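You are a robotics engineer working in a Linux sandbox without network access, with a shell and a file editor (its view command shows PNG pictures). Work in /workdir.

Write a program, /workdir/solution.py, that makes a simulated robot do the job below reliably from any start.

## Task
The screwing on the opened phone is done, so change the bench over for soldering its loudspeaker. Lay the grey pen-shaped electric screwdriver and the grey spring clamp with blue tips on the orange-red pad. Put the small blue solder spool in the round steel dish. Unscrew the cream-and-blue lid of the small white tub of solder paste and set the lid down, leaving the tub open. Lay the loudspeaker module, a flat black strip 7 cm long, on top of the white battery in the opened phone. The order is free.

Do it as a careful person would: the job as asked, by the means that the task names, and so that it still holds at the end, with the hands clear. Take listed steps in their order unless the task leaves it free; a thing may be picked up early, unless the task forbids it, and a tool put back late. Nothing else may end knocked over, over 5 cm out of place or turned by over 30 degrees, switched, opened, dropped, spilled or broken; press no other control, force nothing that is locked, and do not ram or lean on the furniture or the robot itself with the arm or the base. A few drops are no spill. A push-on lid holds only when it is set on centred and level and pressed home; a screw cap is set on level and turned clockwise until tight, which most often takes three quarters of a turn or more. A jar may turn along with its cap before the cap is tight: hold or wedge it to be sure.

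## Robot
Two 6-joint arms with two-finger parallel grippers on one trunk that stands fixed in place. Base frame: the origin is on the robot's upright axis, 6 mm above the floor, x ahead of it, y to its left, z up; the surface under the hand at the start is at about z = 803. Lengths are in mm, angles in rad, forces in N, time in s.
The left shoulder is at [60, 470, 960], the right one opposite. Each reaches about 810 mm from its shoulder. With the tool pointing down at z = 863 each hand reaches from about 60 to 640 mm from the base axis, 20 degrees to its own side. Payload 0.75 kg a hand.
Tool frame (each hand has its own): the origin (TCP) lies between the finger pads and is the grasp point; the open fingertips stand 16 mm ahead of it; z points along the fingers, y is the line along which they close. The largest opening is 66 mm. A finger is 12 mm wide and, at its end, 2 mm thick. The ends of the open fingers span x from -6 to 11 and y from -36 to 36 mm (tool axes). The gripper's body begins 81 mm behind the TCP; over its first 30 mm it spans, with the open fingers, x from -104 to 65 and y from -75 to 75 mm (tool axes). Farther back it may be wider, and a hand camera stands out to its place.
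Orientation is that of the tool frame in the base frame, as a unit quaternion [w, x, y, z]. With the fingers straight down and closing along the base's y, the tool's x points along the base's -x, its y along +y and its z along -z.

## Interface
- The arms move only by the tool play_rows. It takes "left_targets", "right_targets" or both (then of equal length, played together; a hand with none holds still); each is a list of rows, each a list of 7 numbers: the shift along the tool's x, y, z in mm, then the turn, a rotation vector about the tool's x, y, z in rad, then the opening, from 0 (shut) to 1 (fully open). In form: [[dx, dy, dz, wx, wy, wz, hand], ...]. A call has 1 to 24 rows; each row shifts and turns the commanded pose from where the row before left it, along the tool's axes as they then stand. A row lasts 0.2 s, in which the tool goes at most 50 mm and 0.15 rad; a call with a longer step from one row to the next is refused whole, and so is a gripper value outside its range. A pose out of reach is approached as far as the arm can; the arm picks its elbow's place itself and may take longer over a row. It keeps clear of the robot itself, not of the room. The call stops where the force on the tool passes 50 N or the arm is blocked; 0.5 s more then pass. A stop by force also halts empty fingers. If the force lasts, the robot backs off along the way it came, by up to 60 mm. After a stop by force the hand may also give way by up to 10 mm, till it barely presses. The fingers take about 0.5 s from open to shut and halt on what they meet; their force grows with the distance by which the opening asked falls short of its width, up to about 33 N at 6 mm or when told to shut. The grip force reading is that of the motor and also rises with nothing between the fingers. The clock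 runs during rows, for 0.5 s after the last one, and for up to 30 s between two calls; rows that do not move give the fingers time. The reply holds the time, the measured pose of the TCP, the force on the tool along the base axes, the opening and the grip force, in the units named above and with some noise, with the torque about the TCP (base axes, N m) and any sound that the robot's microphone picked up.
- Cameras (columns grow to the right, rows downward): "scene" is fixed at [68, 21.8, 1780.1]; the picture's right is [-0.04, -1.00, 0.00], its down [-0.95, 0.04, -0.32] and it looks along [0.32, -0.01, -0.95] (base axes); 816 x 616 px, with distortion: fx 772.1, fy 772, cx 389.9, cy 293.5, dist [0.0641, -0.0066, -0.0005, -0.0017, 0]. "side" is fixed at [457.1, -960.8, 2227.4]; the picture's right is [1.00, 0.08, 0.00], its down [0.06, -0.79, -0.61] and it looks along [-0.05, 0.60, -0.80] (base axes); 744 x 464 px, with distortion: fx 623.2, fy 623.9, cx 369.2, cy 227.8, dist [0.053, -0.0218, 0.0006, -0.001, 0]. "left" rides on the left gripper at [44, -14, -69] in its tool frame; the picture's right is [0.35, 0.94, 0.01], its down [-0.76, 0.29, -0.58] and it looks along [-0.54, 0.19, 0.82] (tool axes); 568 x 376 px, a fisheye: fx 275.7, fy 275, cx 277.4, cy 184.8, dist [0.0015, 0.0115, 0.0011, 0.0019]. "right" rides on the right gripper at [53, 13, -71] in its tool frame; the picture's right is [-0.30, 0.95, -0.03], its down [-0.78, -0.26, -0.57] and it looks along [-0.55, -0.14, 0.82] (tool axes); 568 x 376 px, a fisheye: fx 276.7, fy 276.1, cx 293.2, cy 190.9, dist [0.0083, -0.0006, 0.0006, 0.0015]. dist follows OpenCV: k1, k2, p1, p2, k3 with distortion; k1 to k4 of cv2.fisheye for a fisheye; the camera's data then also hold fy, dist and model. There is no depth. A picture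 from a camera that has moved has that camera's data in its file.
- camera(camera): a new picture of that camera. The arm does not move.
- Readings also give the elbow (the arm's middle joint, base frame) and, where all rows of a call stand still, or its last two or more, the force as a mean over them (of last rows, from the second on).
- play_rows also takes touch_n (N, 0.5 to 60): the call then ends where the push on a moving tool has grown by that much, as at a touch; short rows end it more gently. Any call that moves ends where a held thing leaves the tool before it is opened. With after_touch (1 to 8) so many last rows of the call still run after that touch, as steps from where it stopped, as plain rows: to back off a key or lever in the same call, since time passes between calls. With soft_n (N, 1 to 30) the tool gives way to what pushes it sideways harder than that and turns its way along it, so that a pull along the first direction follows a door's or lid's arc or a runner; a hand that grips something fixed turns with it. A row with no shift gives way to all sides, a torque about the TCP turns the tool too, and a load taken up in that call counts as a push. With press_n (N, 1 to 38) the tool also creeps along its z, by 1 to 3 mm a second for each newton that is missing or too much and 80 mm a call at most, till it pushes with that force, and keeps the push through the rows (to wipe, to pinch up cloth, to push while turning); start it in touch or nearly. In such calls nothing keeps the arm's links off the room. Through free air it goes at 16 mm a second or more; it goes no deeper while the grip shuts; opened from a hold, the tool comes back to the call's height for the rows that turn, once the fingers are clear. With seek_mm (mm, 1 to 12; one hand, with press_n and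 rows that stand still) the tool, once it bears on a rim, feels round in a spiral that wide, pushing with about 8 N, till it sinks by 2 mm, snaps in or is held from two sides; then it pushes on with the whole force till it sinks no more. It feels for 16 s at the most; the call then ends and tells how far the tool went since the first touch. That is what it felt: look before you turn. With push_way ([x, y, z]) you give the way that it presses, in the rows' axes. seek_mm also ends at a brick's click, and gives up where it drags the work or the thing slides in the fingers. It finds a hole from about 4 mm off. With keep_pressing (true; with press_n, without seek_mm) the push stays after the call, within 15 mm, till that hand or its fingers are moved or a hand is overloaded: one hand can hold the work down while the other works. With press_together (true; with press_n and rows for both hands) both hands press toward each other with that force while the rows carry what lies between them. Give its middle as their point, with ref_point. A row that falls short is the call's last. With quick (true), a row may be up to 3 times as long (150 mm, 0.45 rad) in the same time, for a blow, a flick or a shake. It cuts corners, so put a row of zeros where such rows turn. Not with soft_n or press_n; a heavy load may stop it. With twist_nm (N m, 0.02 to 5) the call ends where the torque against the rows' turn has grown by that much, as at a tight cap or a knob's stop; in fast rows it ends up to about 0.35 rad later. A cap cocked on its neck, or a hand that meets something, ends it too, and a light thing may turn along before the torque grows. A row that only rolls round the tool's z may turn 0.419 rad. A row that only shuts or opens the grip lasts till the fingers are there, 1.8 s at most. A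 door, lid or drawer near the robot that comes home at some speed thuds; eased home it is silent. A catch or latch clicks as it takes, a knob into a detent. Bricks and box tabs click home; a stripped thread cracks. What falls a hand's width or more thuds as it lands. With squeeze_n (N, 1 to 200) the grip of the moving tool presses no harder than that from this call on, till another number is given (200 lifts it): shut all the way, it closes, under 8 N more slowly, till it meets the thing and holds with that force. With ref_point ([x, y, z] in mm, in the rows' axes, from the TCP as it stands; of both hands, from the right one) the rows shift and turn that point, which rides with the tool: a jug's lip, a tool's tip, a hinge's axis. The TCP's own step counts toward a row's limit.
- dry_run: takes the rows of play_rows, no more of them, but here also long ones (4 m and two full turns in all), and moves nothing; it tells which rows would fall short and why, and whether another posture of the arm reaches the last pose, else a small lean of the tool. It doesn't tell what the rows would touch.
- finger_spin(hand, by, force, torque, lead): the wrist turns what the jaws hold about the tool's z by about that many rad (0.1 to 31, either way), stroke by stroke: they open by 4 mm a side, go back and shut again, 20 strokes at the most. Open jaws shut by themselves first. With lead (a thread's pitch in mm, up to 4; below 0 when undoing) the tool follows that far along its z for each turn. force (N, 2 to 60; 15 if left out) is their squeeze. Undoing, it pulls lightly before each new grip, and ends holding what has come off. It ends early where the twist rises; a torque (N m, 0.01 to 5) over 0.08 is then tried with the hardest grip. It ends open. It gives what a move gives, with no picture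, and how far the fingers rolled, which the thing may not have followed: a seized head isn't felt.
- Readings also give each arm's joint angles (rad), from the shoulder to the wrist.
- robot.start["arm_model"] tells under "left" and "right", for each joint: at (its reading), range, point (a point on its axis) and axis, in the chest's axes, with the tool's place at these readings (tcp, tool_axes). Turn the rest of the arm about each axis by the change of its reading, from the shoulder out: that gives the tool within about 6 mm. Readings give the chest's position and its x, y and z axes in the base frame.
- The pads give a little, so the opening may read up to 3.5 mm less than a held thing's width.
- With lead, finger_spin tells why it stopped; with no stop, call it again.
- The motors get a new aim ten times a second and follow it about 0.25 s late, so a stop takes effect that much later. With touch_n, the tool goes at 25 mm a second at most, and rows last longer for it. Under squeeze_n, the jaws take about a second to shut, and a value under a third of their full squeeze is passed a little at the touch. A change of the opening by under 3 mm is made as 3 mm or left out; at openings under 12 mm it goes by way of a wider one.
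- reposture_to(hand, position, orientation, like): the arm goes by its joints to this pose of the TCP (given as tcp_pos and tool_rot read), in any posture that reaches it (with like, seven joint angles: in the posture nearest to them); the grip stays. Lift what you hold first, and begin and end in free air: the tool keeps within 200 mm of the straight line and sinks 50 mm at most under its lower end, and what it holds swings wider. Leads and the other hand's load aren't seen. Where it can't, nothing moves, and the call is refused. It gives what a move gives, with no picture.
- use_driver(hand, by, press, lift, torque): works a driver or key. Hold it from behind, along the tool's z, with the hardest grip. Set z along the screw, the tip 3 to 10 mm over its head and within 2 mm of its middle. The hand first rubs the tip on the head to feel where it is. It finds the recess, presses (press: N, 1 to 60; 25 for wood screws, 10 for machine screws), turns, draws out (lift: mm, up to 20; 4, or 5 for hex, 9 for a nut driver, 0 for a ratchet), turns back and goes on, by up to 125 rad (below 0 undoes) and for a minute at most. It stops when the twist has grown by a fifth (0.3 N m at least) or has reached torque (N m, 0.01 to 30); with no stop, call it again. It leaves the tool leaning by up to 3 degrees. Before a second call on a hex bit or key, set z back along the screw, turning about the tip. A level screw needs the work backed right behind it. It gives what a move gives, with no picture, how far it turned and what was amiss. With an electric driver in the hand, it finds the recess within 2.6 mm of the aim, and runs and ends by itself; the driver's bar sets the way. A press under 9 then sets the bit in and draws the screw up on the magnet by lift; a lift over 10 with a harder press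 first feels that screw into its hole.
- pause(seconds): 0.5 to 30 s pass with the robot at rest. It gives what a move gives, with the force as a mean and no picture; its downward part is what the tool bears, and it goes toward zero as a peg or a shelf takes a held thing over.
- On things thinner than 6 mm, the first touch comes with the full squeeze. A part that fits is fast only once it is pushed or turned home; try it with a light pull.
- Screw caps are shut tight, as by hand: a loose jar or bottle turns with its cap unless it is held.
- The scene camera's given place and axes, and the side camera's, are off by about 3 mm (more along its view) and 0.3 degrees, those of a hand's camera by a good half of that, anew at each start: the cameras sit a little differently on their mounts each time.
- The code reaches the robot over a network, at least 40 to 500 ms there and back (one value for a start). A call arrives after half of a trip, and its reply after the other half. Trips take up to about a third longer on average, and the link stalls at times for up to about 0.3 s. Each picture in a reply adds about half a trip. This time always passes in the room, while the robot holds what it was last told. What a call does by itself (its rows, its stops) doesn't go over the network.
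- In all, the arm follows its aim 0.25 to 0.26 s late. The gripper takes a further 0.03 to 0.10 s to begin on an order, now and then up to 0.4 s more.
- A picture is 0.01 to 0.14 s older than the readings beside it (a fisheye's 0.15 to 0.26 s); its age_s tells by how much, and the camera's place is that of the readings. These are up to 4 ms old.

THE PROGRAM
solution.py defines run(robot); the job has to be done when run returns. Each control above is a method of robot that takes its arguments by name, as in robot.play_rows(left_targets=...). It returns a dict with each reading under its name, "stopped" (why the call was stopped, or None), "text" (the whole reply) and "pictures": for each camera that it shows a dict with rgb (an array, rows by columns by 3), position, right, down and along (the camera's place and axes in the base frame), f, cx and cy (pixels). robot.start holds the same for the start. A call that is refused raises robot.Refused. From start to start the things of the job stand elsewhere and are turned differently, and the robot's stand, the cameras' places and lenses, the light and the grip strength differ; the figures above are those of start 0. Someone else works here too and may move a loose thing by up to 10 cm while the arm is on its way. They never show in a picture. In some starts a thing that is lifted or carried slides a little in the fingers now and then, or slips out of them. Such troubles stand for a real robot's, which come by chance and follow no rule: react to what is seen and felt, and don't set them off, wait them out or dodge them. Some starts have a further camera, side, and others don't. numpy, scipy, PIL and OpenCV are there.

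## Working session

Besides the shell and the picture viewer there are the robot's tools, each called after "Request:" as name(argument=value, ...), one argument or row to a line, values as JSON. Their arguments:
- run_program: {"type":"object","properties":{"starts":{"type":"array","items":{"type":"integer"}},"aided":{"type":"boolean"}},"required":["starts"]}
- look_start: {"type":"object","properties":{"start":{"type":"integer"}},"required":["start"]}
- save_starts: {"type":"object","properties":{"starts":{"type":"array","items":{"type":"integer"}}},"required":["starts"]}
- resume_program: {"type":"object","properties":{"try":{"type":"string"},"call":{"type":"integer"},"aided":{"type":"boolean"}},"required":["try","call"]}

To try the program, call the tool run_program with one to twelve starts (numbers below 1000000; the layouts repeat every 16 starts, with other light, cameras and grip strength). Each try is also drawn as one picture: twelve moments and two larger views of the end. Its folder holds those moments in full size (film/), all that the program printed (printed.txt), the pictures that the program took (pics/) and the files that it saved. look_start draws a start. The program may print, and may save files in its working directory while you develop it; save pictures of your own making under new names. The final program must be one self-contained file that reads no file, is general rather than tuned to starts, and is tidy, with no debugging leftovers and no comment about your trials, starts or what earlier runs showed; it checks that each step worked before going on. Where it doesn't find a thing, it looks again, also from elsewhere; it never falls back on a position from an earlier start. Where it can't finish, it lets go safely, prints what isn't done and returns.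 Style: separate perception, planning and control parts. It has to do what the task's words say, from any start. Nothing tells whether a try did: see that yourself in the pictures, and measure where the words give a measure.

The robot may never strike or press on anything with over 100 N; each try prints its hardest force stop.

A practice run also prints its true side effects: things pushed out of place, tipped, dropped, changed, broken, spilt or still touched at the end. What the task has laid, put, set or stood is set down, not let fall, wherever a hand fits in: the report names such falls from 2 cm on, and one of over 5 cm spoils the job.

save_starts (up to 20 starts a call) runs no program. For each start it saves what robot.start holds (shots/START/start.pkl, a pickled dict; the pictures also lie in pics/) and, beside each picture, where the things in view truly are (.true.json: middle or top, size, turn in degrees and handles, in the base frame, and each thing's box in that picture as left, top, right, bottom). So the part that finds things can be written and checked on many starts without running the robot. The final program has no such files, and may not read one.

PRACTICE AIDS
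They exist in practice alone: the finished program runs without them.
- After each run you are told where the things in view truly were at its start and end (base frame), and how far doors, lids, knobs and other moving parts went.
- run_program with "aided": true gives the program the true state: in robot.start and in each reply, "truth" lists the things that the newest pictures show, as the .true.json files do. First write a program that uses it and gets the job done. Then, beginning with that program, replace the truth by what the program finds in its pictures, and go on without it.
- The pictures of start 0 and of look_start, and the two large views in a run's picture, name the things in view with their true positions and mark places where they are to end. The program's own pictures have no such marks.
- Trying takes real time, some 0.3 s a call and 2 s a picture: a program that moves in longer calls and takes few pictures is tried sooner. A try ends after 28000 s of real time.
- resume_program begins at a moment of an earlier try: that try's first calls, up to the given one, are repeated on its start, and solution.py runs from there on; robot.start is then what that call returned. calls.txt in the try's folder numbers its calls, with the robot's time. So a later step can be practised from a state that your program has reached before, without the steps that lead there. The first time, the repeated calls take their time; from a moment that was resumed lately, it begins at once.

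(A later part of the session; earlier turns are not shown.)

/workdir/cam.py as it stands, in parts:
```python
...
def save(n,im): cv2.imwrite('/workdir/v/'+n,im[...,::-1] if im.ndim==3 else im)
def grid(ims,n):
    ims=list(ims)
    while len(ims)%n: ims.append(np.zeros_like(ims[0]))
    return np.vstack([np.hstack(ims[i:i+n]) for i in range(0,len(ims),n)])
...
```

```bash
cd /workdir && cat src/f_plans.py
```

```text
# =============================================================================
# Planning: where to look from, how to grip, where to put things down
# =============================================================================

LEAST_LIFT = 18.0
SAFE_FALL = 44.0
AMPLE_ROOM = 17.0  # round a thing that is set down
LOOSE_FIT = 6.0  # by so much less room is asked of things on the bench than of the fixtures
CLUTTER_HEIGHT = 36.0  # an empty hand travels above this
# Fingertip places in the pad's frame, with yaw and pitch in degrees, from which each hand surveys the bench.
SURVEY = {"left": ((-240, 250, 150, -25, 0), (-200, 300, 100, -85, 0), (-215, 215, 75, 60, 0),
                   (-215, 170, 60, -60, 25), (-205, 200, 60, -135, 0)),
          "right": ((-235, -110, 150, 20, 0), (-200, -170, 90, -55, 0), (-70, -100, 100, 140, 0),
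                    (-215, 40, 70, 100, 30), (-130, -90, 80, 40, 10))}


@dataclass
class Grip:
    """How a kind of thing is held, in its model's measures."""
    spots: tuple  # along its x, the best first
    height: float  # of the fingertips over its foot
    width: float
    spare: float  # by so much wider the fingers come down
    lift: float  # it is carried with its foot so high over the bench
    force: float = 200.0
    yaws: range = (0, 180)
    pitches: tuple = (0, 12, -12, 22, -22, 32)
    support: Kind = None  # on which it is set down
    skews: tuple = (0,)  # by which the closing fingers may turn it
    sways: tuple = (0,)  # along its y, by which they may come down off its middle
    within: float = 2.5  # the fingertips come so near to their aim, unless they stand on something


ANY_YAW = range(0, 360, 10)
GRIPS = {DRIVER: Grip((28, 22, 34), 1.5, 18.6, 7, 36, within=7),
         CLAMP: Grip((3,), 1, 18, 14, 34, 22),
         CLAMP_ON_EDGE: Grip((0, -8), 3, 12, 14, 34, 22),
         SPEAKER: Grip((0, 8, -8, 16, -14, -18, -22, -27), -4.5, 17, 9, 26, 12, (-1, 179), (0, 2, -2, 4, -4),
                       PHONE, (0, 10, -10), (1.3, 4, -1.4)),
         SPOOL: Grip((0,), 16, 33.4, 12, 32, 20, ANY_YAW, support=DISH),
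         SPOOL_ON_SIDE: Grip((0,), 12, 28, 14, 32, 20, (90, 270), support=DISH, sways=(0, 5, -5), within=5),
         TUB: Grip((0,), 15.5, 38.4, 10, 20, 200, ANY_YAW, (0,)),
         OPEN_TUB: Grip((0,), 10, 35, 10, 20, 20, ANY_YAW, (0,)),
         LID: Grip((0,), -4.5, 38.4, 10, 36, 12, ANY_YAW, (0,))}
# After a slip the screwdriver's buttons may have rolled to its side, and the clamp may lie across the pad's edge.
LATER_GRIPS = {**GRIPS, DRIVER: replace(GRIPS[DRIVER], spots=(40, 44, -28)),
               CLAMP: replace(GRIPS[CLAMP], height=3, within=7)}
RIGHTING_GRIPS = {**GRIPS, SPOOL_ON_SIDE: Grip((0,), 1.5, 33.4, 14, 40, 20, pitches=(-34,), support=DISH, within=4)}
# Points beyond a thing's outline that need room too: where the fingers open, and the screwdriver's bit.
OVERHANGS = {DRIVER: polygon(0, (28, 14), (28, -14), (-80, 0), (-88, 0), (-96, 0)),
             CLAMP: polygon(0, (3, 15), (3, -15))}
TOUCHES = {SPEAKER: Grip((-24, -29, -18), -2.5, 0, 0, 20, 12, ANY_YAW[::3], within=8)}  # by shut fingers, to drag it


@dataclass
class Transfer:
    """The poses by which one hand takes a thing and sets it down."""
    hand: str
    thing: Thing
    grip: Grip
    hover: np.ndarray
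    grasp: np.ndarray
    lifted: np.ndarray
    over: np.ndarray
    release: np.ndarray
    cost: float

    @property
    def width(self):
        return self.thing.scale * self.grip.width

    def as_gripped(self, pose):
        """The same transfer for a hand that has shut at a slightly different pose."""
        error = np.linalg.inv(self.grasp) @ pose
        return replace(self, grasp=pose, lifted=self.lifted @ error, over=self.over @ error,
                       release=self.release @ error)

    def thing_at(self, pose):
        """The held thing when the hand is at a pose."""
        held = pose @ np.linalg.inv(self.grasp) @ self.thing.pose
        return replace(self.thing, place=place_of(held), yaw=yaw_of(held))


def obstacles(bench, without=(), floor=None):
    """The fixtures, the known things and, if its height over the bench is given, a floor."""
    lens = bench.things[MICROSCOPE].pose @ shift(bench.scale * LENS_AHEAD)
    blocks = [TRUNK] + [Block.between(lens, *(bench.scale * np.array(measure) for measure in part))
                        for part in MICROSCOPE_PARTS]
    left_out = [kind.usual for kind in (PAD, MICROSCOPE, *without) if kind]
    blocks += [Block.between(thing.pose, thing.scale * thing.kind.low - 50 * UP, thing.scale * thing.kind.high,
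                             -LOOSE_FIT, thing.kind.is_round)
               for kind, thing in bench.things.items() if kind not in left_out]
    if floor is not None:
        blocks.append(Block.between(np.eye(4), (0, -1000, 0), (1000, 1000, bench.height + floor)))
    return blocks


def carrying_bounds(bench, plan):
    top = SAFE_FALL + place_of(plan.grasp)[Z] - plan.thing.place[Z]
    return Block.between(bench.front, (MARGIN, -1000, -1000), (1000, 1000, top + MARGIN))


def tightness(*gaps):
    """A cost that grows as the room to each obstacle runs out, and is infinite where there is too little."""
    least = np.min(gaps, 0)
    return np.where(least < 0, np.inf, 0.25 * np.maximum(18 - least, 0)**2 + 3 * np.maximum(7 - least, 0)**2).sum(-1)


def load_balls(thing, grasp):
    """A held thing as balls in tool axes."""
    kind = thing.kind
    points = np.vstack([kind.edges[::8] * [1, 1, 0] + height * UP for height in (2, kind.high[Z] - 2)])
    return np.c_[apply(np.linalg.inv(grasp), thing.at(points)), np.full(len(points), 2.0)]


def nearest_free(space, pose, reach=60.0, spread=(1, 1, 1), room=MARGIN + 3):
    """The pose nearest to this one, turned alike, at which the arm has room; or None."""
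    shifts = np.random.default_rng(0).normal(0, spread, (400, 3)) * np.linspace(0, reach / 1.5, 400)[:, None]
    poses = shift(shifts[np.argsort(norm(shifts))]) @ pose
    free = space.clearance_at(poses) >= room
    return poses[free.argmax()] if free.any() else None


def survey_poses(bench, hand):
    pad = bench.things[PAD]
    return [pad.pose @ hand_pose([x * pad.scale, y * pad.scale, z], *np.radians(angles))
            for x, y, z, *angles in SURVEY[hand]]


def viewing_poses(bench, place, height=110.0):
    """Poses from which a hand's camera has a place in the middle of its picture."""
    return [shift([*place[:2], bench.height]) @ spin(Z, yaw) @ hand_pose([-0.45 * height, 0, height], 0)
            for yaw in np.radians([0, 70, -70, 140, -140])]


def flange_poses(spool):
    """Poses from which a hand's camera looks aslant at one end of a lying spool; the less twisted first."""
    yaws = sorted((0, np.pi), key=lambda yaw: -np.cos(spool.yaw + yaw))
    return [spool.pose @ spin(Z, yaw) @ hand_pose([-20, 0, CLUTTER_HEIGHT + 2 * MARGIN], 0, 0.5) for yaw in yaws]


def rest_pose(hand):
    return hand_pose([300, 480 * SIDE[hand], 1000], 0)


def grasp_poses(thing, grip):
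    """The ways to grip a thing, and a cost for each."""
    poses, costs = [], []
    angles = map(np.radians, (grip.yaws, grip.skews, grip.pitches))
    for spot, sway, yaw, skew, pitch in itertools.product(grip.spots, grip.sways, *angles):
        height = thing.scale * grip.height + 0.8 * FINGER_HALF_WIDTH * abs(np.sin(pitch))
        poses.append(thing.pose @ hand_pose([thing.scale * spot, sway, height], yaw + skew, pitch))
        costs.append(0.25 * abs(spot - grip.spots[0])**1.5 + 6 * abs(sway - grip.sways[0])
                     + 70 * pitch**2 + 80 * abs(skew))
    return np.array(poses), np.array(costs)


def backed_off(poses, rise):
    """Poses drawn back along their fingers until they are higher by so much."""
    return poses @ shift(np.multiply.outer(rise / poses[..., Z, Z], UP))


def posture_cost(hand, poses):
    """A cost that keeps the elbow bent and the wrist near the middle of its roll."""
    joints = joints_for(hand, poses)
    return 0.8 * joints[..., 5]**2 + 25 * np.maximum(0.9 - joints[..., 2], 0)


def plan_release(bench, body, thing, grip, grasp, goals, goal_costs, other=None):
    """The cheapest of some goals for a gripped thing: the hand's poses over it and at it, and the cost."""
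    space = Space(replace(body, opening=thing.scale * grip.width + grip.spare, load=None),
                  obstacles(bench, [thing.kind, grip.support], floor=-30), other)
    releases = goals @ np.linalg.inv(thing.pose) @ grasp
    costs = goal_costs + posture_cost(body.hand, releases)
    chosen = np.argsort(costs + 1e6 * ~within_range(joints_for(body.hand, releases)))[:400]
    releases = releases[chosen]
    overs = shift(np.maximum(bench.height + thing.scale * grip.lift - goals[chosen, Z, 3], 15)[:, None] * UP) @ releases
    costs = costs[chosen] + tightness(*map(space.gaps_at, (releases, overs, backed_off(releases, 30))))
    return overs[costs.argmin()], releases[costs.argmin()], costs.min()


def plan_transfer(bench, bodies, thing, grips, goals, goal_costs, near=None):
    """The cheapest way to bring a thing to one of some poses. A grasp that is turned like near is preferred."""
    grip, plans = grips[thing.kind], []
    grasps, grasp_costs = grasp_poses(thing, grip)
    if near is not None:
        grasp_costs += 25 * np.minimum(norm(step_between(near, grasps)[:, 3:]), 1)
    high = backed_off(grasps, max(bench.height + thing.scale * grip.lift - thing.place[Z], LEAST_LIFT))
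    low = backed_off(grasps, thing.scale * LEAST_LIFT)
    blocks = obstacles(bench, [thing.kind, DISH if is_in_dish(bench, thing) else None])
    for body in bodies:
        space = Space(replace(body, opening=thing.scale * grip.width + grip.spare, load=None), blocks)
        looking = replace(space, body=replace(space.body, opening=FULL_OPENING))
        at_grasp = space.gaps_at(grasps)
        high_costs, low_costs = tightness(at_grasp, space.gaps_at(high)), tightness(at_grasp, space.gaps_at(low)) + 10
        costs = grasp_costs + posture_cost(body.hand, grasps) + np.minimum(high_costs, low_costs)
        for index in np.argsort(costs)[:25]:
            if costs[index] >= min([np.inf] + [plan.cost for plan in plans]):
                break
            grasp, lifted = grasps[index], (high if high_costs[index] < low_costs[index] else low)[index]
            over, release, cost = plan_release(bench, body, thing, grip, grasp, goals, goal_costs)
            hover = nearest_free(looking, backed_off(grasp, hover_rise(bench, grasp)), 70, (1, 1, 0))
            if hover is not None and np.isfinite(cost):
                plans.append(Transfer(body.hand, thing, grip, hover, grasp, lifted, over, release, costs[index] + cost))
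    if not plans:
        raise NoRoom(f"no hand has room to move the {thing.kind.name}")
    return min(plans, key=lambda plan: plan.cost)


def hover_rise(bench, pose):
    return bench.height + CLUTTER_HEIGHT + MARGIN - tips_of(pose)[Z]


def way_out(space, pose, rise):
    """Poses that raise a hand by so much: back along its fingers while there is room, then aside."""
    steps = backed_off(pose, np.linspace(0, rise, 13))
    gaps = space.clearance_at(steps)
    tight = np.flatnonzero(gaps < min(gaps[0] - 1, MARGIN))
    if not len(tight):
        return [steps[-1]]
    corner, clear = steps[max(tight[0] - 1, 3)], nearest_free(space, steps[-1], 90, (1, 1, 0))
    if clear is None:
        raise NoWay(f"no room to raise the {space.body.hand} hand")
    return [corner, *find_route(space, corner, clear)]


def footprint(thing):
    """Points that need bare ground: on a thing's outline, along its middle and where it overhangs."""
    kind = thing.kind
    middle = np.linspace(kind.low, kind.high, 20) * [1, 0, 0]
    return np.vstack([kind.edges[::5], middle, OVERHANGS.get(kind, np.zeros((0, 3)))]) * thing.scale


def crowding(gaps):
    return 30 * np.maximum(1 - gaps / AMPLE_ROOM, 0)**2 + 2.5 * np.maximum(7 - gaps, 0)**2


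def bare_goals(thing, room, area, level, yaws):
    """Poses in which a thing lies on bare ground, with a cost for having little room round it; the best first."""
    places = level_grid(*area, level, 6.0).reshape(-1, 3)
    goals = turned_about(places[room(places) > 8], np.radians(yaws))
    gaps = np.min([room(place_of(goals @ shift(point)).reshape(-1, len(yaws), 3)).ravel()
                   for point in footprint(thing)], 0)
    if not np.any(gaps > 0):
        raise Trouble(f"there is no bare place for the {thing.kind.name}")
    order = np.argsort(-gaps)[:np.sum(gaps > 0)]
    return goals[order], crowding(gaps[order])


def pad_goals(bench, thing):
    """Bare places on the pad; for the screwdriver better those that leave the clamp a good one too."""
    pad, clamp = bench.things[PAD], bench.things.get(CLAMP)
    area, level = around(pad.place, 170), bench.ground(thing.kind, pad.place)
    room = bench.room("orange", level, area, thing)
    goals, costs = bare_goals(thing, room, area, level, ANY_YAW)
    if thing.kind is DRIVER and clamp and not is_on_pad(bench, clamp):
        clamp_goals, clamp_costs = (each[:2400:2] for each in bare_goals(clamp, room, area, level, ANY_YAW))
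        points = place_of(clamp_goals[:, None] @ shift(outer_corners(footprint(clamp))))
        shapes = [Block.between(goal, thing.scale * thing.kind.low, thing.scale * thing.kind.high)
                  for goal in goals[:600]]
        left_over = [np.maximum(clamp_costs, crowding(shape.distance(points).min(1) - 3)).min() for shape in shapes]
        goals, costs = goals[:600], costs[:600] + left_over
    return goals, costs + 0.03 * norm(place_of(goals) - pad.place)


def dish_goals(bench, thing):
    goals = turned_about(bench.things[DISH].at([[0, 0, 2]]), np.radians(ANY_YAW))
    return goals, 2 * (1 - np.cos(yaw_of(goals) - thing.yaw))


def righting_goals(top, bench, spool):
    """Poses in the dish in which a lying spool's top is tilted so far up that the spool settles on its foot."""
    goals, costs = dish_goals(bench, spool)
    if spool.kind is SPOOL_ON_SIDE:
        tilt = spin(Y, np.radians(-65) * np.sign(spool.pose[:3, X] @ top))
        goals = goals @ shift(19.5 * spool.scale * UP) @ tilt @ shift(-16.7 * spool.scale * UP)
    return goals, costs


def rightable_goals(top, bench, spool):
    """Poses in the dish from which a lying spool can be righted: with its top away from the robot."""
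    goals, _ = dish_goals(bench, spool)
    return goals, 40 * (1 - goals[:, X, X] * np.sign(spool.pose[:3, X] @ top))


def battery_goals(bench, thing):
    phone, slants = bench.things[PHONE], np.radians(np.arange(-40, 41, 5))
    return turned_about(phone.at([[0, 0, 10]]), phone.yaw + np.r_[slants, slants + np.pi]), 40 * np.tile(slants**2, 2)


def drag_goals(former, bench, thing):
    """Poses nearer the bench's front; with the tail about where it was, if the thing has slid from elsewhere."""
    tail = [TOUCHES[thing.kind].spots[0], 0, 0]
    back = (former.at(tail) - thing.at(tail)) * [1, 1, 0] if former else np.zeros(3)
    lengths = np.array([6, 0, 14] if 12 < norm(back) < 60 else [24, 16, 32])
    offsets = back * (12 < norm(back) < 60) - lengths[:, None] * bench.things[PAD].pose[:3, X]
    return shift(offsets) @ thing.pose, 10.0 * np.arange(3)


def tub_goals(home, bench, tub):
    """Places near where a tub stood at first, better those that leave room to take the loudspeaker."""
    home = home or tub
    offsets = np.array([(x, y, 0) for x, y in itertools.product(range(-40, 41, 8), repeat=2) if np.hypot(x, y) < 41])
    places = home.place + offsets
    room = bench.room("wood", bench.height, around(home.place, 70), tub)(places)
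    speaker = bench.things.get(SPEAKER)
    in_the_way = np.maximum(55 - norm(places - speaker.place), 0) if speaker else 0
    astray = 0.2 * norm(offsets) + np.maximum(norm(offsets) - 26, 0)
    return turned_about(places, [home.yaw]), astray + in_the_way + 5 * np.maximum(tub.scale * tub.kind.radius - room, 0)


def lid_goals(bench, lid, keep_off=None, yaws=None):
    """Bare places on the bench, near the lid but to the left of some places; else of the tub, with the lid unturned."""
    area = around(lid.place, 170)
    room = bench.room("wood", bench.height, area, lid)
    goals, costs = bare_goals(lid, room, area, bench.height, yaws or [np.degrees(lid.yaw)])
    for place in keep_off or [bench.things[OPEN_TUB].place]:
        offsets = (place_of(goals) - place)[:, :2]
        costs += 8 * np.maximum(58 - norm(offsets), 0) + 20 * (offsets[:, Y] < 0)
    return goals, costs + 0.1 * norm(place_of(goals) - lid.place)


def is_unmoved(before, now):
    turn = 0 if now.kind.is_round else now.kind.radius * np.sin((now.yaw - before.yaw) / 2)
    return max(norm((now.place - before.place)[:2]), abs(turn)) < 7


def is_on_pad(bench, thing):
    return bench.things[PAD].covers(thing.at(thing.kind.edges[::5]), 1) == 1


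def is_in_dish(bench, thing):
    return DISH in bench.things and norm(bench.things[DISH].own(thing.place)[:2]) < 36


def stands_in_dish(bench, thing):
    return thing.kind is thing.kind.usual and is_in_dish(bench, thing)


def is_out_of_the_way(bench, thing):
    """Whether a thing lies on the bench itself, and leaves room to take the loudspeaker."""
    speaker = bench.things.get(SPEAKER)
    return bench.ground(thing.kind, thing.place) == bench.height and not (speaker and speaker.is_over(thing.place, 35))


def is_on_battery(bench, thing):
    return bool(np.all(np.abs(bench.things[PHONE].own(thing.at(thing.kind.edges))[:, :2]) < (44, 37)))


HOLDING_YAW = -np.pi / 2  # at which the left hand's fingers stand between those of the right


@dataclass
class Handover:
    """How the tub is held aslant in the air: its body by the right hand, its lid by the left."""
    frame: np.ndarray  # at the tub's foot, z along its axis, x the way the right fingers point
    scale: float
    stroke: tuple = None  # the yaws in that frame between which the left hand has room to turn

    def lid_pose(self, yaw=HOLDING_YAW, rise=0.0):
        return self.frame @ spin(Z, yaw) @ hand_pose(np.multiply.outer(self.scale * GRIPS[TUB].height + rise, UP), 0)

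    def body_pose(self, back=0.0):
        return self.frame @ hand_pose([5 - back, 0, 0], 0, np.pi / 2)

    def moved(self, before, after):
        """The same, once a hand that holds the tub has gone from one pose to another."""
        return replace(self, frame=after @ np.linalg.inv(before) @ self.frame)


def plan_handover(bench, bodies, tub):
    """A pose of the tub at which both arms have room, and the left hand most room to turn."""
    blocks = obstacles(bench, [TUB], floor=2)
    left, right = (Space(replace(body, opening=52, load=None), blocks) for body in bodies)
    pad, yaws = bench.things[PAD], HOLDING_YAW + np.radians(np.arange(-180, 181, 15))
    options = np.array(list(itertools.product((-205, -190, -175), range(130, 300, 15), np.radians(range(50, 140, 10)),
                                              np.radians((26, 32, 38)))))
    places = pad.at(options[:, :3] * [1, 1, 0]) + 33 * UP
    frames = shift(places) @ spin(Z, pad.yaw + options[:, 2]) @ spin(Y, options[:, 3])
    trial = Handover(frames, tub.scale)
    costs = (tightness(*(right.gaps_at(trial.body_pose(back)) for back in (-6, 20, 45)))
             + posture_cost("right", trial.body_pose()) + 0.06 * norm(places - tub.place) + 12 * options[:, 3]
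             + 40 * np.maximum(0.6 - joints_for("right", trial.body_pose())[:, 4], 0))
    plans = []
    for index in np.argsort(costs)[:min(90, np.isfinite(costs).sum())]:
        trial = Handover(frames[index], tub.scale)
        centres, radii = right.body.balls(joints_for("right", trial.body_pose()))
        apart = norm(centres - places[index]) > 65
        left.other = centres[apart], radii[apart]
        gaps = np.minimum(*(left.gaps_at(trial.lid_pose(yaws, rise)) for rise in (0, 18)))
        for steps in range(3, 13):
            for first in range(12 - steps, 13):
                cost = costs[index] + tightness(*gaps[first:first + steps + 1]) + 90 / steps
                plans.append((float(cost), replace(trial, stroke=(yaws[first], yaws[first + steps]))))
    cost, plan = min(plans, key=lambda each: each[0], default=(np.inf, None))
    if not np.isfinite(cost):
        raise Trouble("the hands have no room to open the tub")
    return plan


def plan_lid(bench, bodies, tub_plan, handover):
    """Where and how the left hand sets the lid down while the right holds the tub."""
    lid = replace(tub_plan.thing, kind=LID)
    grasp = lid.pose @ hand_pose(1.5 * UP, 0)
    goals = lid_goals(bench, lid, [tub_plan.thing_at(tub_plan.release).place, place_of(handover.frame)], ANY_YAW[::3])
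    holder = bodies[1].balls(joints_for("right", handover.body_pose()))
    over, release, cost = plan_release(bench, bodies[0], lid, GRIPS[LID], grasp, *goals, holder)
    plan = Transfer("left", lid, GRIPS[LID], over, grasp, over, over, release, cost)
    return replace(plan, thing=plan.thing_at(release), grasp=release)
```

View /workdir/v/p.jpg

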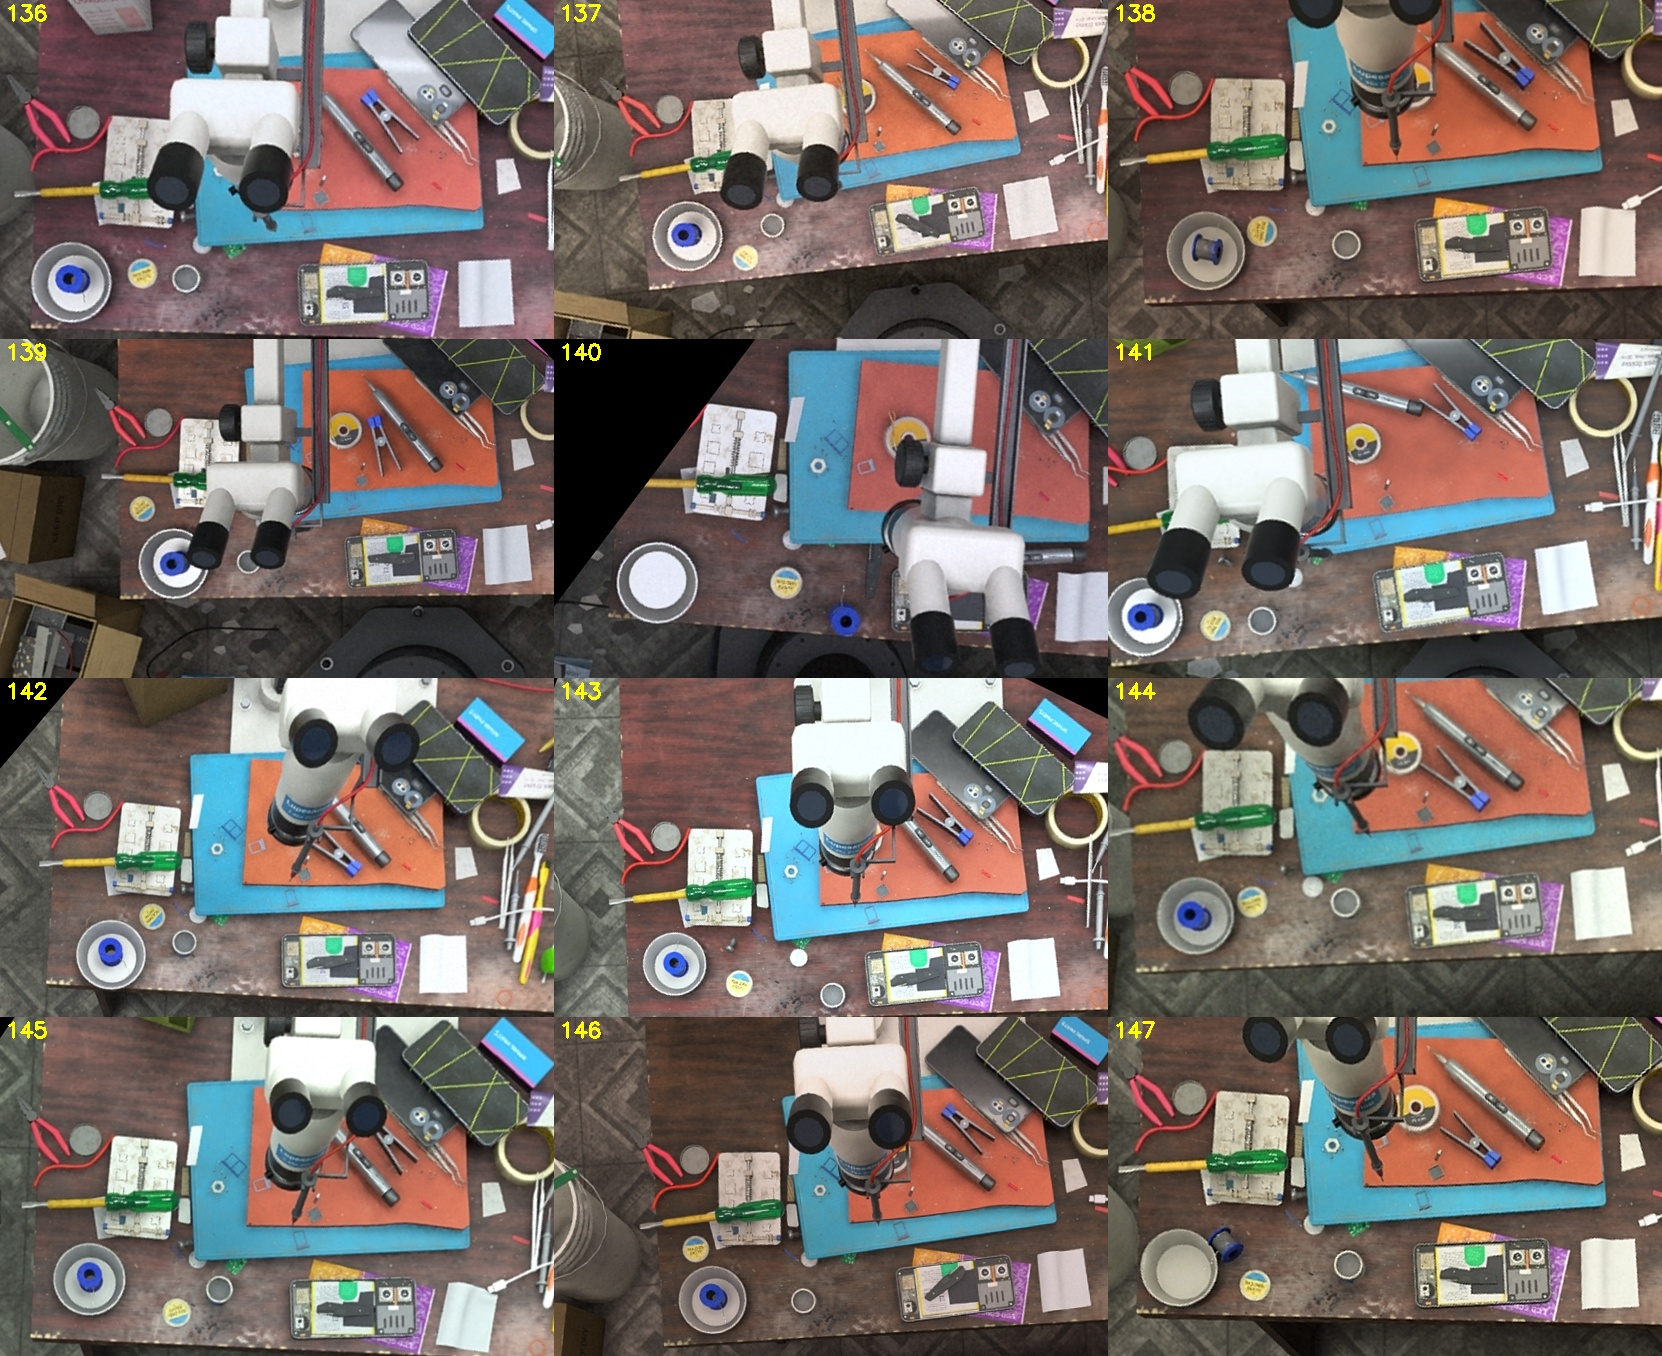

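```bash
cd /workdir && export OMP_NUM_THREADS=1 OPENBLAS_NUM_THREADS=1 && ls runs/046_start141/pics | tr '\n' ' '; python3 - <<'E'
import cv2,glob,cam,numpy as np
fs=sorted(glob.glob('runs/046_start141/pics/*.png'))
ims=[]
for f in fs:
    n=int(f.split('/')[-1][:3])
    if 'right' in f or 'left' in f:
        im=cv2.imread(f)[...,::-1].copy(); cv2.putText(im,f.split('/')[-1],(5,20),0,.7,(255,255,0),2); ims.append(cv2.resize(im,(426,282)))
print(len(ims))
cam.save('p.jpg',cam.grid(ims[12:32],4))
E
```

```text
000_left.json 000_left.png 000_right.json 000_right.png 000_scene.json 000_scene.png 000_side.json 000_side.png 004_scene.json 004_scene.png 008_left.json 008_left.png 012_left.json 012_left.png 018_left.json 018_left.png 023_left.json 023_left.png 027_left.json 027_left.png 035_right.json 035_right.png 039_right.json 039_right.png 045_right.json 045_right.png 049_right.json 049_right.png 053_right.json 053_right.png 056_scene.json 056_scene.png 060_left.json 060_left.png 073_left.json 073_left.png 081_left.json 081_left.png 087_right.json 087_right.png 102_right.json 102_right.png 107_right.json 107_right.png 123_right.json 123_right.png 127_scene.json 127_scene.png 130_left.json 130_left.png 146_right.json 146_right.png 193_left.json 193_left.png 214_left.json 214_left.png 218_left.json 218_left.png 231_left.json 231_left.png 238_left.json 238_left.png 241_scene.json 241_scene.png 242_scene.json 242_scene.png 243_scene.json 243_scene.png 246_left.json 246_left.png 249_left.json 249_left.png 253_left.json 253_left.png 259_right.json 259_right.png 262_right.json 262_right.png 265_right.json 265_right.png 269_right.json 269_right.png 273_right.json 273_right.png 34
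```

View /workdir/v/p.jpg

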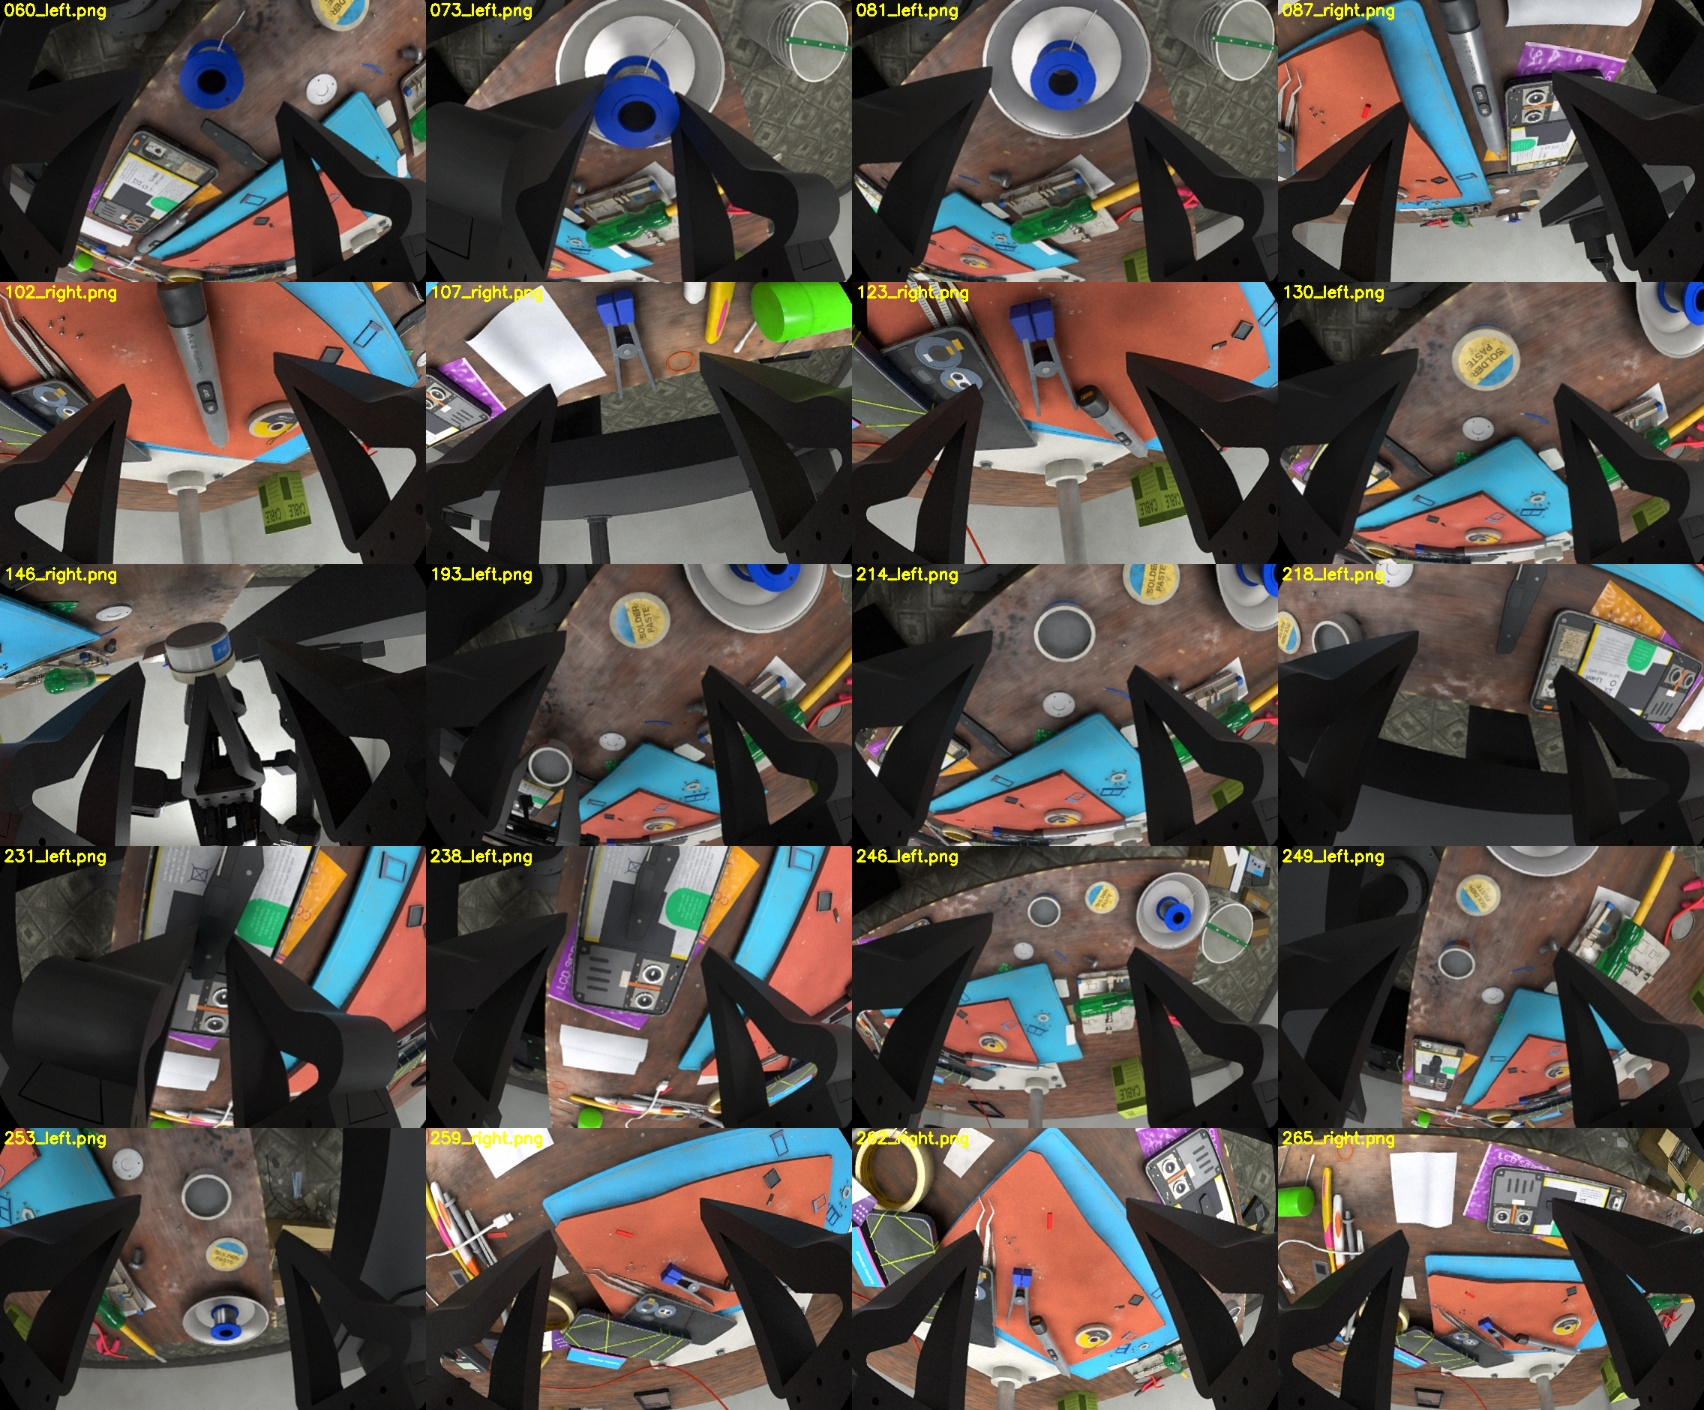

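```bash
cd /workdir && sed -n 80,112p runs/046_start141/calls.txt | cut -c1-220; ls runs/046_start141/film
```

```text
80 237.4 s play_rows
81 238.5 s pause
82 238.7 s camera
83 245.8 s play_rows
84 247.4 s play_rows
85 248.9 s play_rows
86 251.6 s play_rows
87 254.0 s play_rows
88 256.5 s play_rows
89 259.5 s play_rows
90 265.0 s play_rows
91 267.1 s play_rows
92 268.5 s play_rows
93 270.6 s play_rows
94 272.0 s play_rows
95 273.2 s pause
96 273.3 s camera
97 277.5 s play_rows
98 283.0 s play_rows
99 283.1 s camera
100 288.4 s play_rows
101 289.5 s pause
102 289.7 s camera
103 296.6 s play_rows
104 298.3 s play_rows
105 299.7 s play_rows
106 301.8 s play_rows
107 304.1 s play_rows
108 305.9 s play_rows
109 310.2 s play_rows
110 311.6 s play_rows
111 313.2 s play_rows
112 316.3 s play_rows
00_0s.png
01_26s.png
02_55s.png
03_92s.png
04_115s.png
05_163s.png
06_215s.png
07_273s.png
08_333s.png
09_465s.png
10_542s.png
11_632s.png
```

```bash
cd /workdir && grep -n camera runs/046_start141/calls.txt | sed -n 14,22p; printf 'def run(robot):\n    robot.camera(camera="scene")\n' > solution.py
```

```text
54:54 163.2 s camera
60:60 173.6 s camera
65:65 193.8 s camera
78:78 224.4 s camera
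82:82 238.7 s camera
96:96 273.3 s camera
99:99 283.1 s camera
102:102 289.7 s camera
116:116 325.3 s camera
```

Request:
resume_program(
  try="046_start141",
  call=88,
)

```text
start 141: the program ran to its end; ended at 257 s after 1 calls; force stops 0; side effects: spring clamp is still touched; spring clamp arm is still touched; picture: runs/048_start141/film.png
truly, at the start (base frame, mm): electric screwdriver middle [403.0, -48.0, 807.0], turned -78.0 degrees; heat pad middle [530.0, 36.0, 813.0], turned -85.0 degrees; solder spool middle [291.0, 174.0, 811.0], turned 11.0 degrees; parts dish top [311.0, 391.0, 799.0], turned -101.0 degrees; solder paste tub middle [304.0, 248.0, 806.0], turned -91.0 degrees; loudspeaker module middle [357.0, 129.0, 799.0], turned 5.0 degrees; phone battery middle [336.0, 33.0, 805.0], turned -81.0 degrees; spring clamp middle [344.0, -193.0, 803.0], turned 0.0 degrees; loosen button middle [407.0, -61.0, 816.0], slid to -0.0 (shut 0.0, open 1.0); tighten button middle [403.0, -45.0, 817.0], slid to -0.0 (shut 0.0, open 1.0); lint-free wipe middle [355.0, -135.0, 800.0], its own corners [[308.0, -107.0, 798.0], [319.0, -177.0, 798.0], [402.0, -163.0, 798.0], [392.0, -98.0, 798.0]], 100% lying open; microscope head middle [429.0, 137.0, 1145.0], slid to -0.0 (shut -21.0, open 21.0); padded envelope middle [344.0, 1.0, 798.0], turned -97.0 degrees; red test probe middle [386.0, 125.0, 1019.0], turned 106.0 degrees; opened phone middle [338.0, 20.0, 805.0], turned -81.0 degrees; screwdriver bit middle [385.0, 35.0, 808.0], turned to -0.0 degrees (shut 0.0, open 360.0)
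truly, at the end (base frame, mm): electric screwdriver middle [520.0, 35.0, 823.0], turned -131.0 degrees; heat pad middle [530.0, 36.0, 813.0], turned -85.0 degrees; solder spool middle [306.0, 399.0, 815.0], turned 30.0 degrees; parts dish top [311.0, 392.0, 799.0], turned -101.0 degrees; solder paste tub middle [304.0, 248.0, 806.0], turned -91.0 degrees; loudspeaker module middle [357.0, 129.0, 799.0], turned 5.0 degrees; phone battery middle [336.0, 33.0, 805.0], turned -81.0 degrees; spring clamp middle [357.0, -191.0, 836.0], turned 0.0 degrees; clamp arm middle [366.0, -202.0, 837.0], turned to -0.0 degrees (shut 0.0, open 26.0); lint-free wipe middle [355.0, -135.0, 800.0], its own corners [[308.0, -107.0, 798.0], [319.0, -177.0, 798.0], [402.0, -163.0, 798.0], [392.0, -98.0, 798.0]], 100% lying open; thin rubber ring middle [319.0, -233.0, 798.0], turned -85.0 degrees; needle probe middle [448.0, -225.0, 803.0], turned 0.0 degrees; small USB connector middle [444.0, -173.0, 801.0], turned 96.0 degrees; yellow toothbrush middle [433.0, -261.0, 803.0], turned -3.0 degrees; red flex middle [459.0, -192.0, 798.0], turned -85.0 degrees; cotton bud middle [353.0, -288.0, 799.0], turned -23.0 degrees
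truly, parts that move: loosen button slides from 0 (shut) to 1 (open) mm: -0 at the start, -0 to -0 on the way, -0 at the end; tighten button slides from 0 (shut) to 1 (open) mm: -0 at the start, -0 to -0 on the way, -0 at the end; microscope head slides from -21 (shut) to 21 (open) mm: -0 at the start, -0 to -0 on the way, -0 at the end; screwdriver bit turns from 0 (shut) to 360 (open) degrees: -0 at the start, -0 to -0 on the way, -0 at the end; clamp arm turns from 0 (shut) to 26 (open) degrees: -0 at the start, -0 to -0 on the way, -0 at the end; spray trigger turns from 0 (shut) to 22 (open) degrees: -0 at the start, -0 to -0 on the way, -0 at the end; pliers arm turns from 0 (shut) to 28 (open) degrees: 0 at the start, 0 to 0 on the way, 0 at the end; sprung jaw slides from 0 (shut) to 15 (open) mm: -0 at the start, -0 to -0 on the way, -0 at the end
```

Request:
resume_program(
  try="046_start141",
  call=90,
)

```text
start 141: the program ran to its end; ended at 265 s after 1 calls; force stops 0; side effects: spring clamp is still touched; spring clamp arm is still touched; picture: runs/049_start141/film.png
truly, at the start (base frame, mm): electric screwdriver middle [403.0, -48.0, 807.0], turned -78.0 degrees; heat pad middle [530.0, 36.0, 813.0], turned -85.0 degrees; solder spool middle [291.0, 174.0, 811.0], turned 11.0 degrees; parts dish top [311.0, 391.0, 799.0], turned -101.0 degrees; solder paste tub middle [304.0, 248.0, 806.0], turned -91.0 degrees; loudspeaker module middle [357.0, 129.0, 799.0], turned 5.0 degrees; phone battery middle [336.0, 33.0, 805.0], turned -81.0 degrees; spring clamp middle [344.0, -193.0, 803.0], turned 0.0 degrees; loosen button middle [407.0, -61.0, 816.0], slid to -0.0 (shut 0.0, open 1.0); tighten button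 middle [403.0, -45.0, 817.0], slid to -0.0 (shut 0.0, open 1.0); lint-free wipe middle [355.0, -135.0, 800.0], its own corners [[308.0, -107.0, 798.0], [319.0, -177.0, 798.0], [402.0, -163.0, 798.0], [392.0, -98.0, 798.0]], 100% lying open; microscope head middle [429.0, 137.0, 1145.0], slid to -0.0 (shut -21.0, open 21.0); padded envelope middle [344.0, 1.0, 798.0], turned -97.0 degrees; red test probe middle [386.0, 125.0, 1019.0], turned 106.0 degrees; opened phone middle [338.0, 20.0, 805.0], turned -81.0 degrees; screwdriver bit middle [385.0, 35.0, 808.0], turned to -0.0 degrees (shut 0.0, open 360.0)
truly, at the end (base frame, mm): electric screwdriver middle [586.0, 114.0, 822.0], turned -106.0 degrees; heat pad middle [530.0, 36.0, 813.0], turned -85.0 degrees; solder spool middle [306.0, 399.0, 815.0], turned 30.0 degrees; parts dish top [311.0, 392.0, 799.0], turned -101.0 degrees; solder paste tub middle [304.0, 248.0, 806.0], turned -91.0 degrees; loudspeaker module middle [357.0, 129.0, 799.0], turned 5.0 degrees; phone battery middle [336.0, 33.0, 805.0], turned -81.0 degrees; spring clamp middle [559.0, 1.0, 835.0], turned -129.0 degrees; clamp arm middle [545.0, 0.0, 835.0], turned to -0.0 degrees (shut 0.0, open 26.0); tweezers leg middle [566.0, -33.0, 815.0], turned to -0.0 degrees (shut 0.0, open 2.0); fine tweezers middle [569.0, -34.0, 815.0], turned -129.0 degrees; tweezers leg middle [561.0, -52.0, 817.0], turned to -0.0 degrees (shut 0.0, open 4.0); phone screw middle [525.0, -46.0, 815.0], turned -148.0 degrees; bent tweezers middle [565.0, -56.0, 816.0], turned -135.0 degrees; phone screw middle [526.0, -57.0, 815.0], turned 130.0 degrees; phone screw middle [519.0, -59.0, 815.0], turned -107.0 degrees
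truly, parts that move: loosen button slides from 0 (shut) to 1 (open) mm: -0 at the start, -0 to -0 on the way, -0 at the end; tighten button slides from 0 (shut) to 1 (open) mm: -0 at the start, -0 to -0 on the way, -0 at the end; microscope head slides from -21 (shut) to 21 (open) mm: -0 at the start, -0 to -0 on the way, -0 at the end; screwdriver bit turns from 0 (shut) to 360 (open) degrees: -0 at the start, -0 to -0 on the way, -0 at the end; clamp arm turns from 0 (shut) to 26 (open) degrees: -0 at the start, -0 to -0 on the way, -0 at the end; tweezers leg turns from 0 (shut) to 4 (open) degrees: -0 at the start, -0 to -0 on the way, -0 at the end; tweezers leg turns from 0 (shut) to 2 (open) degrees: -0 at the start, -0 to -0 on the way, -0 at the end; tweezers leg turns from 0 (shut) to 4 (open) degrees: -0 at the start, -0 to -0 on the way, -0 at the end
```

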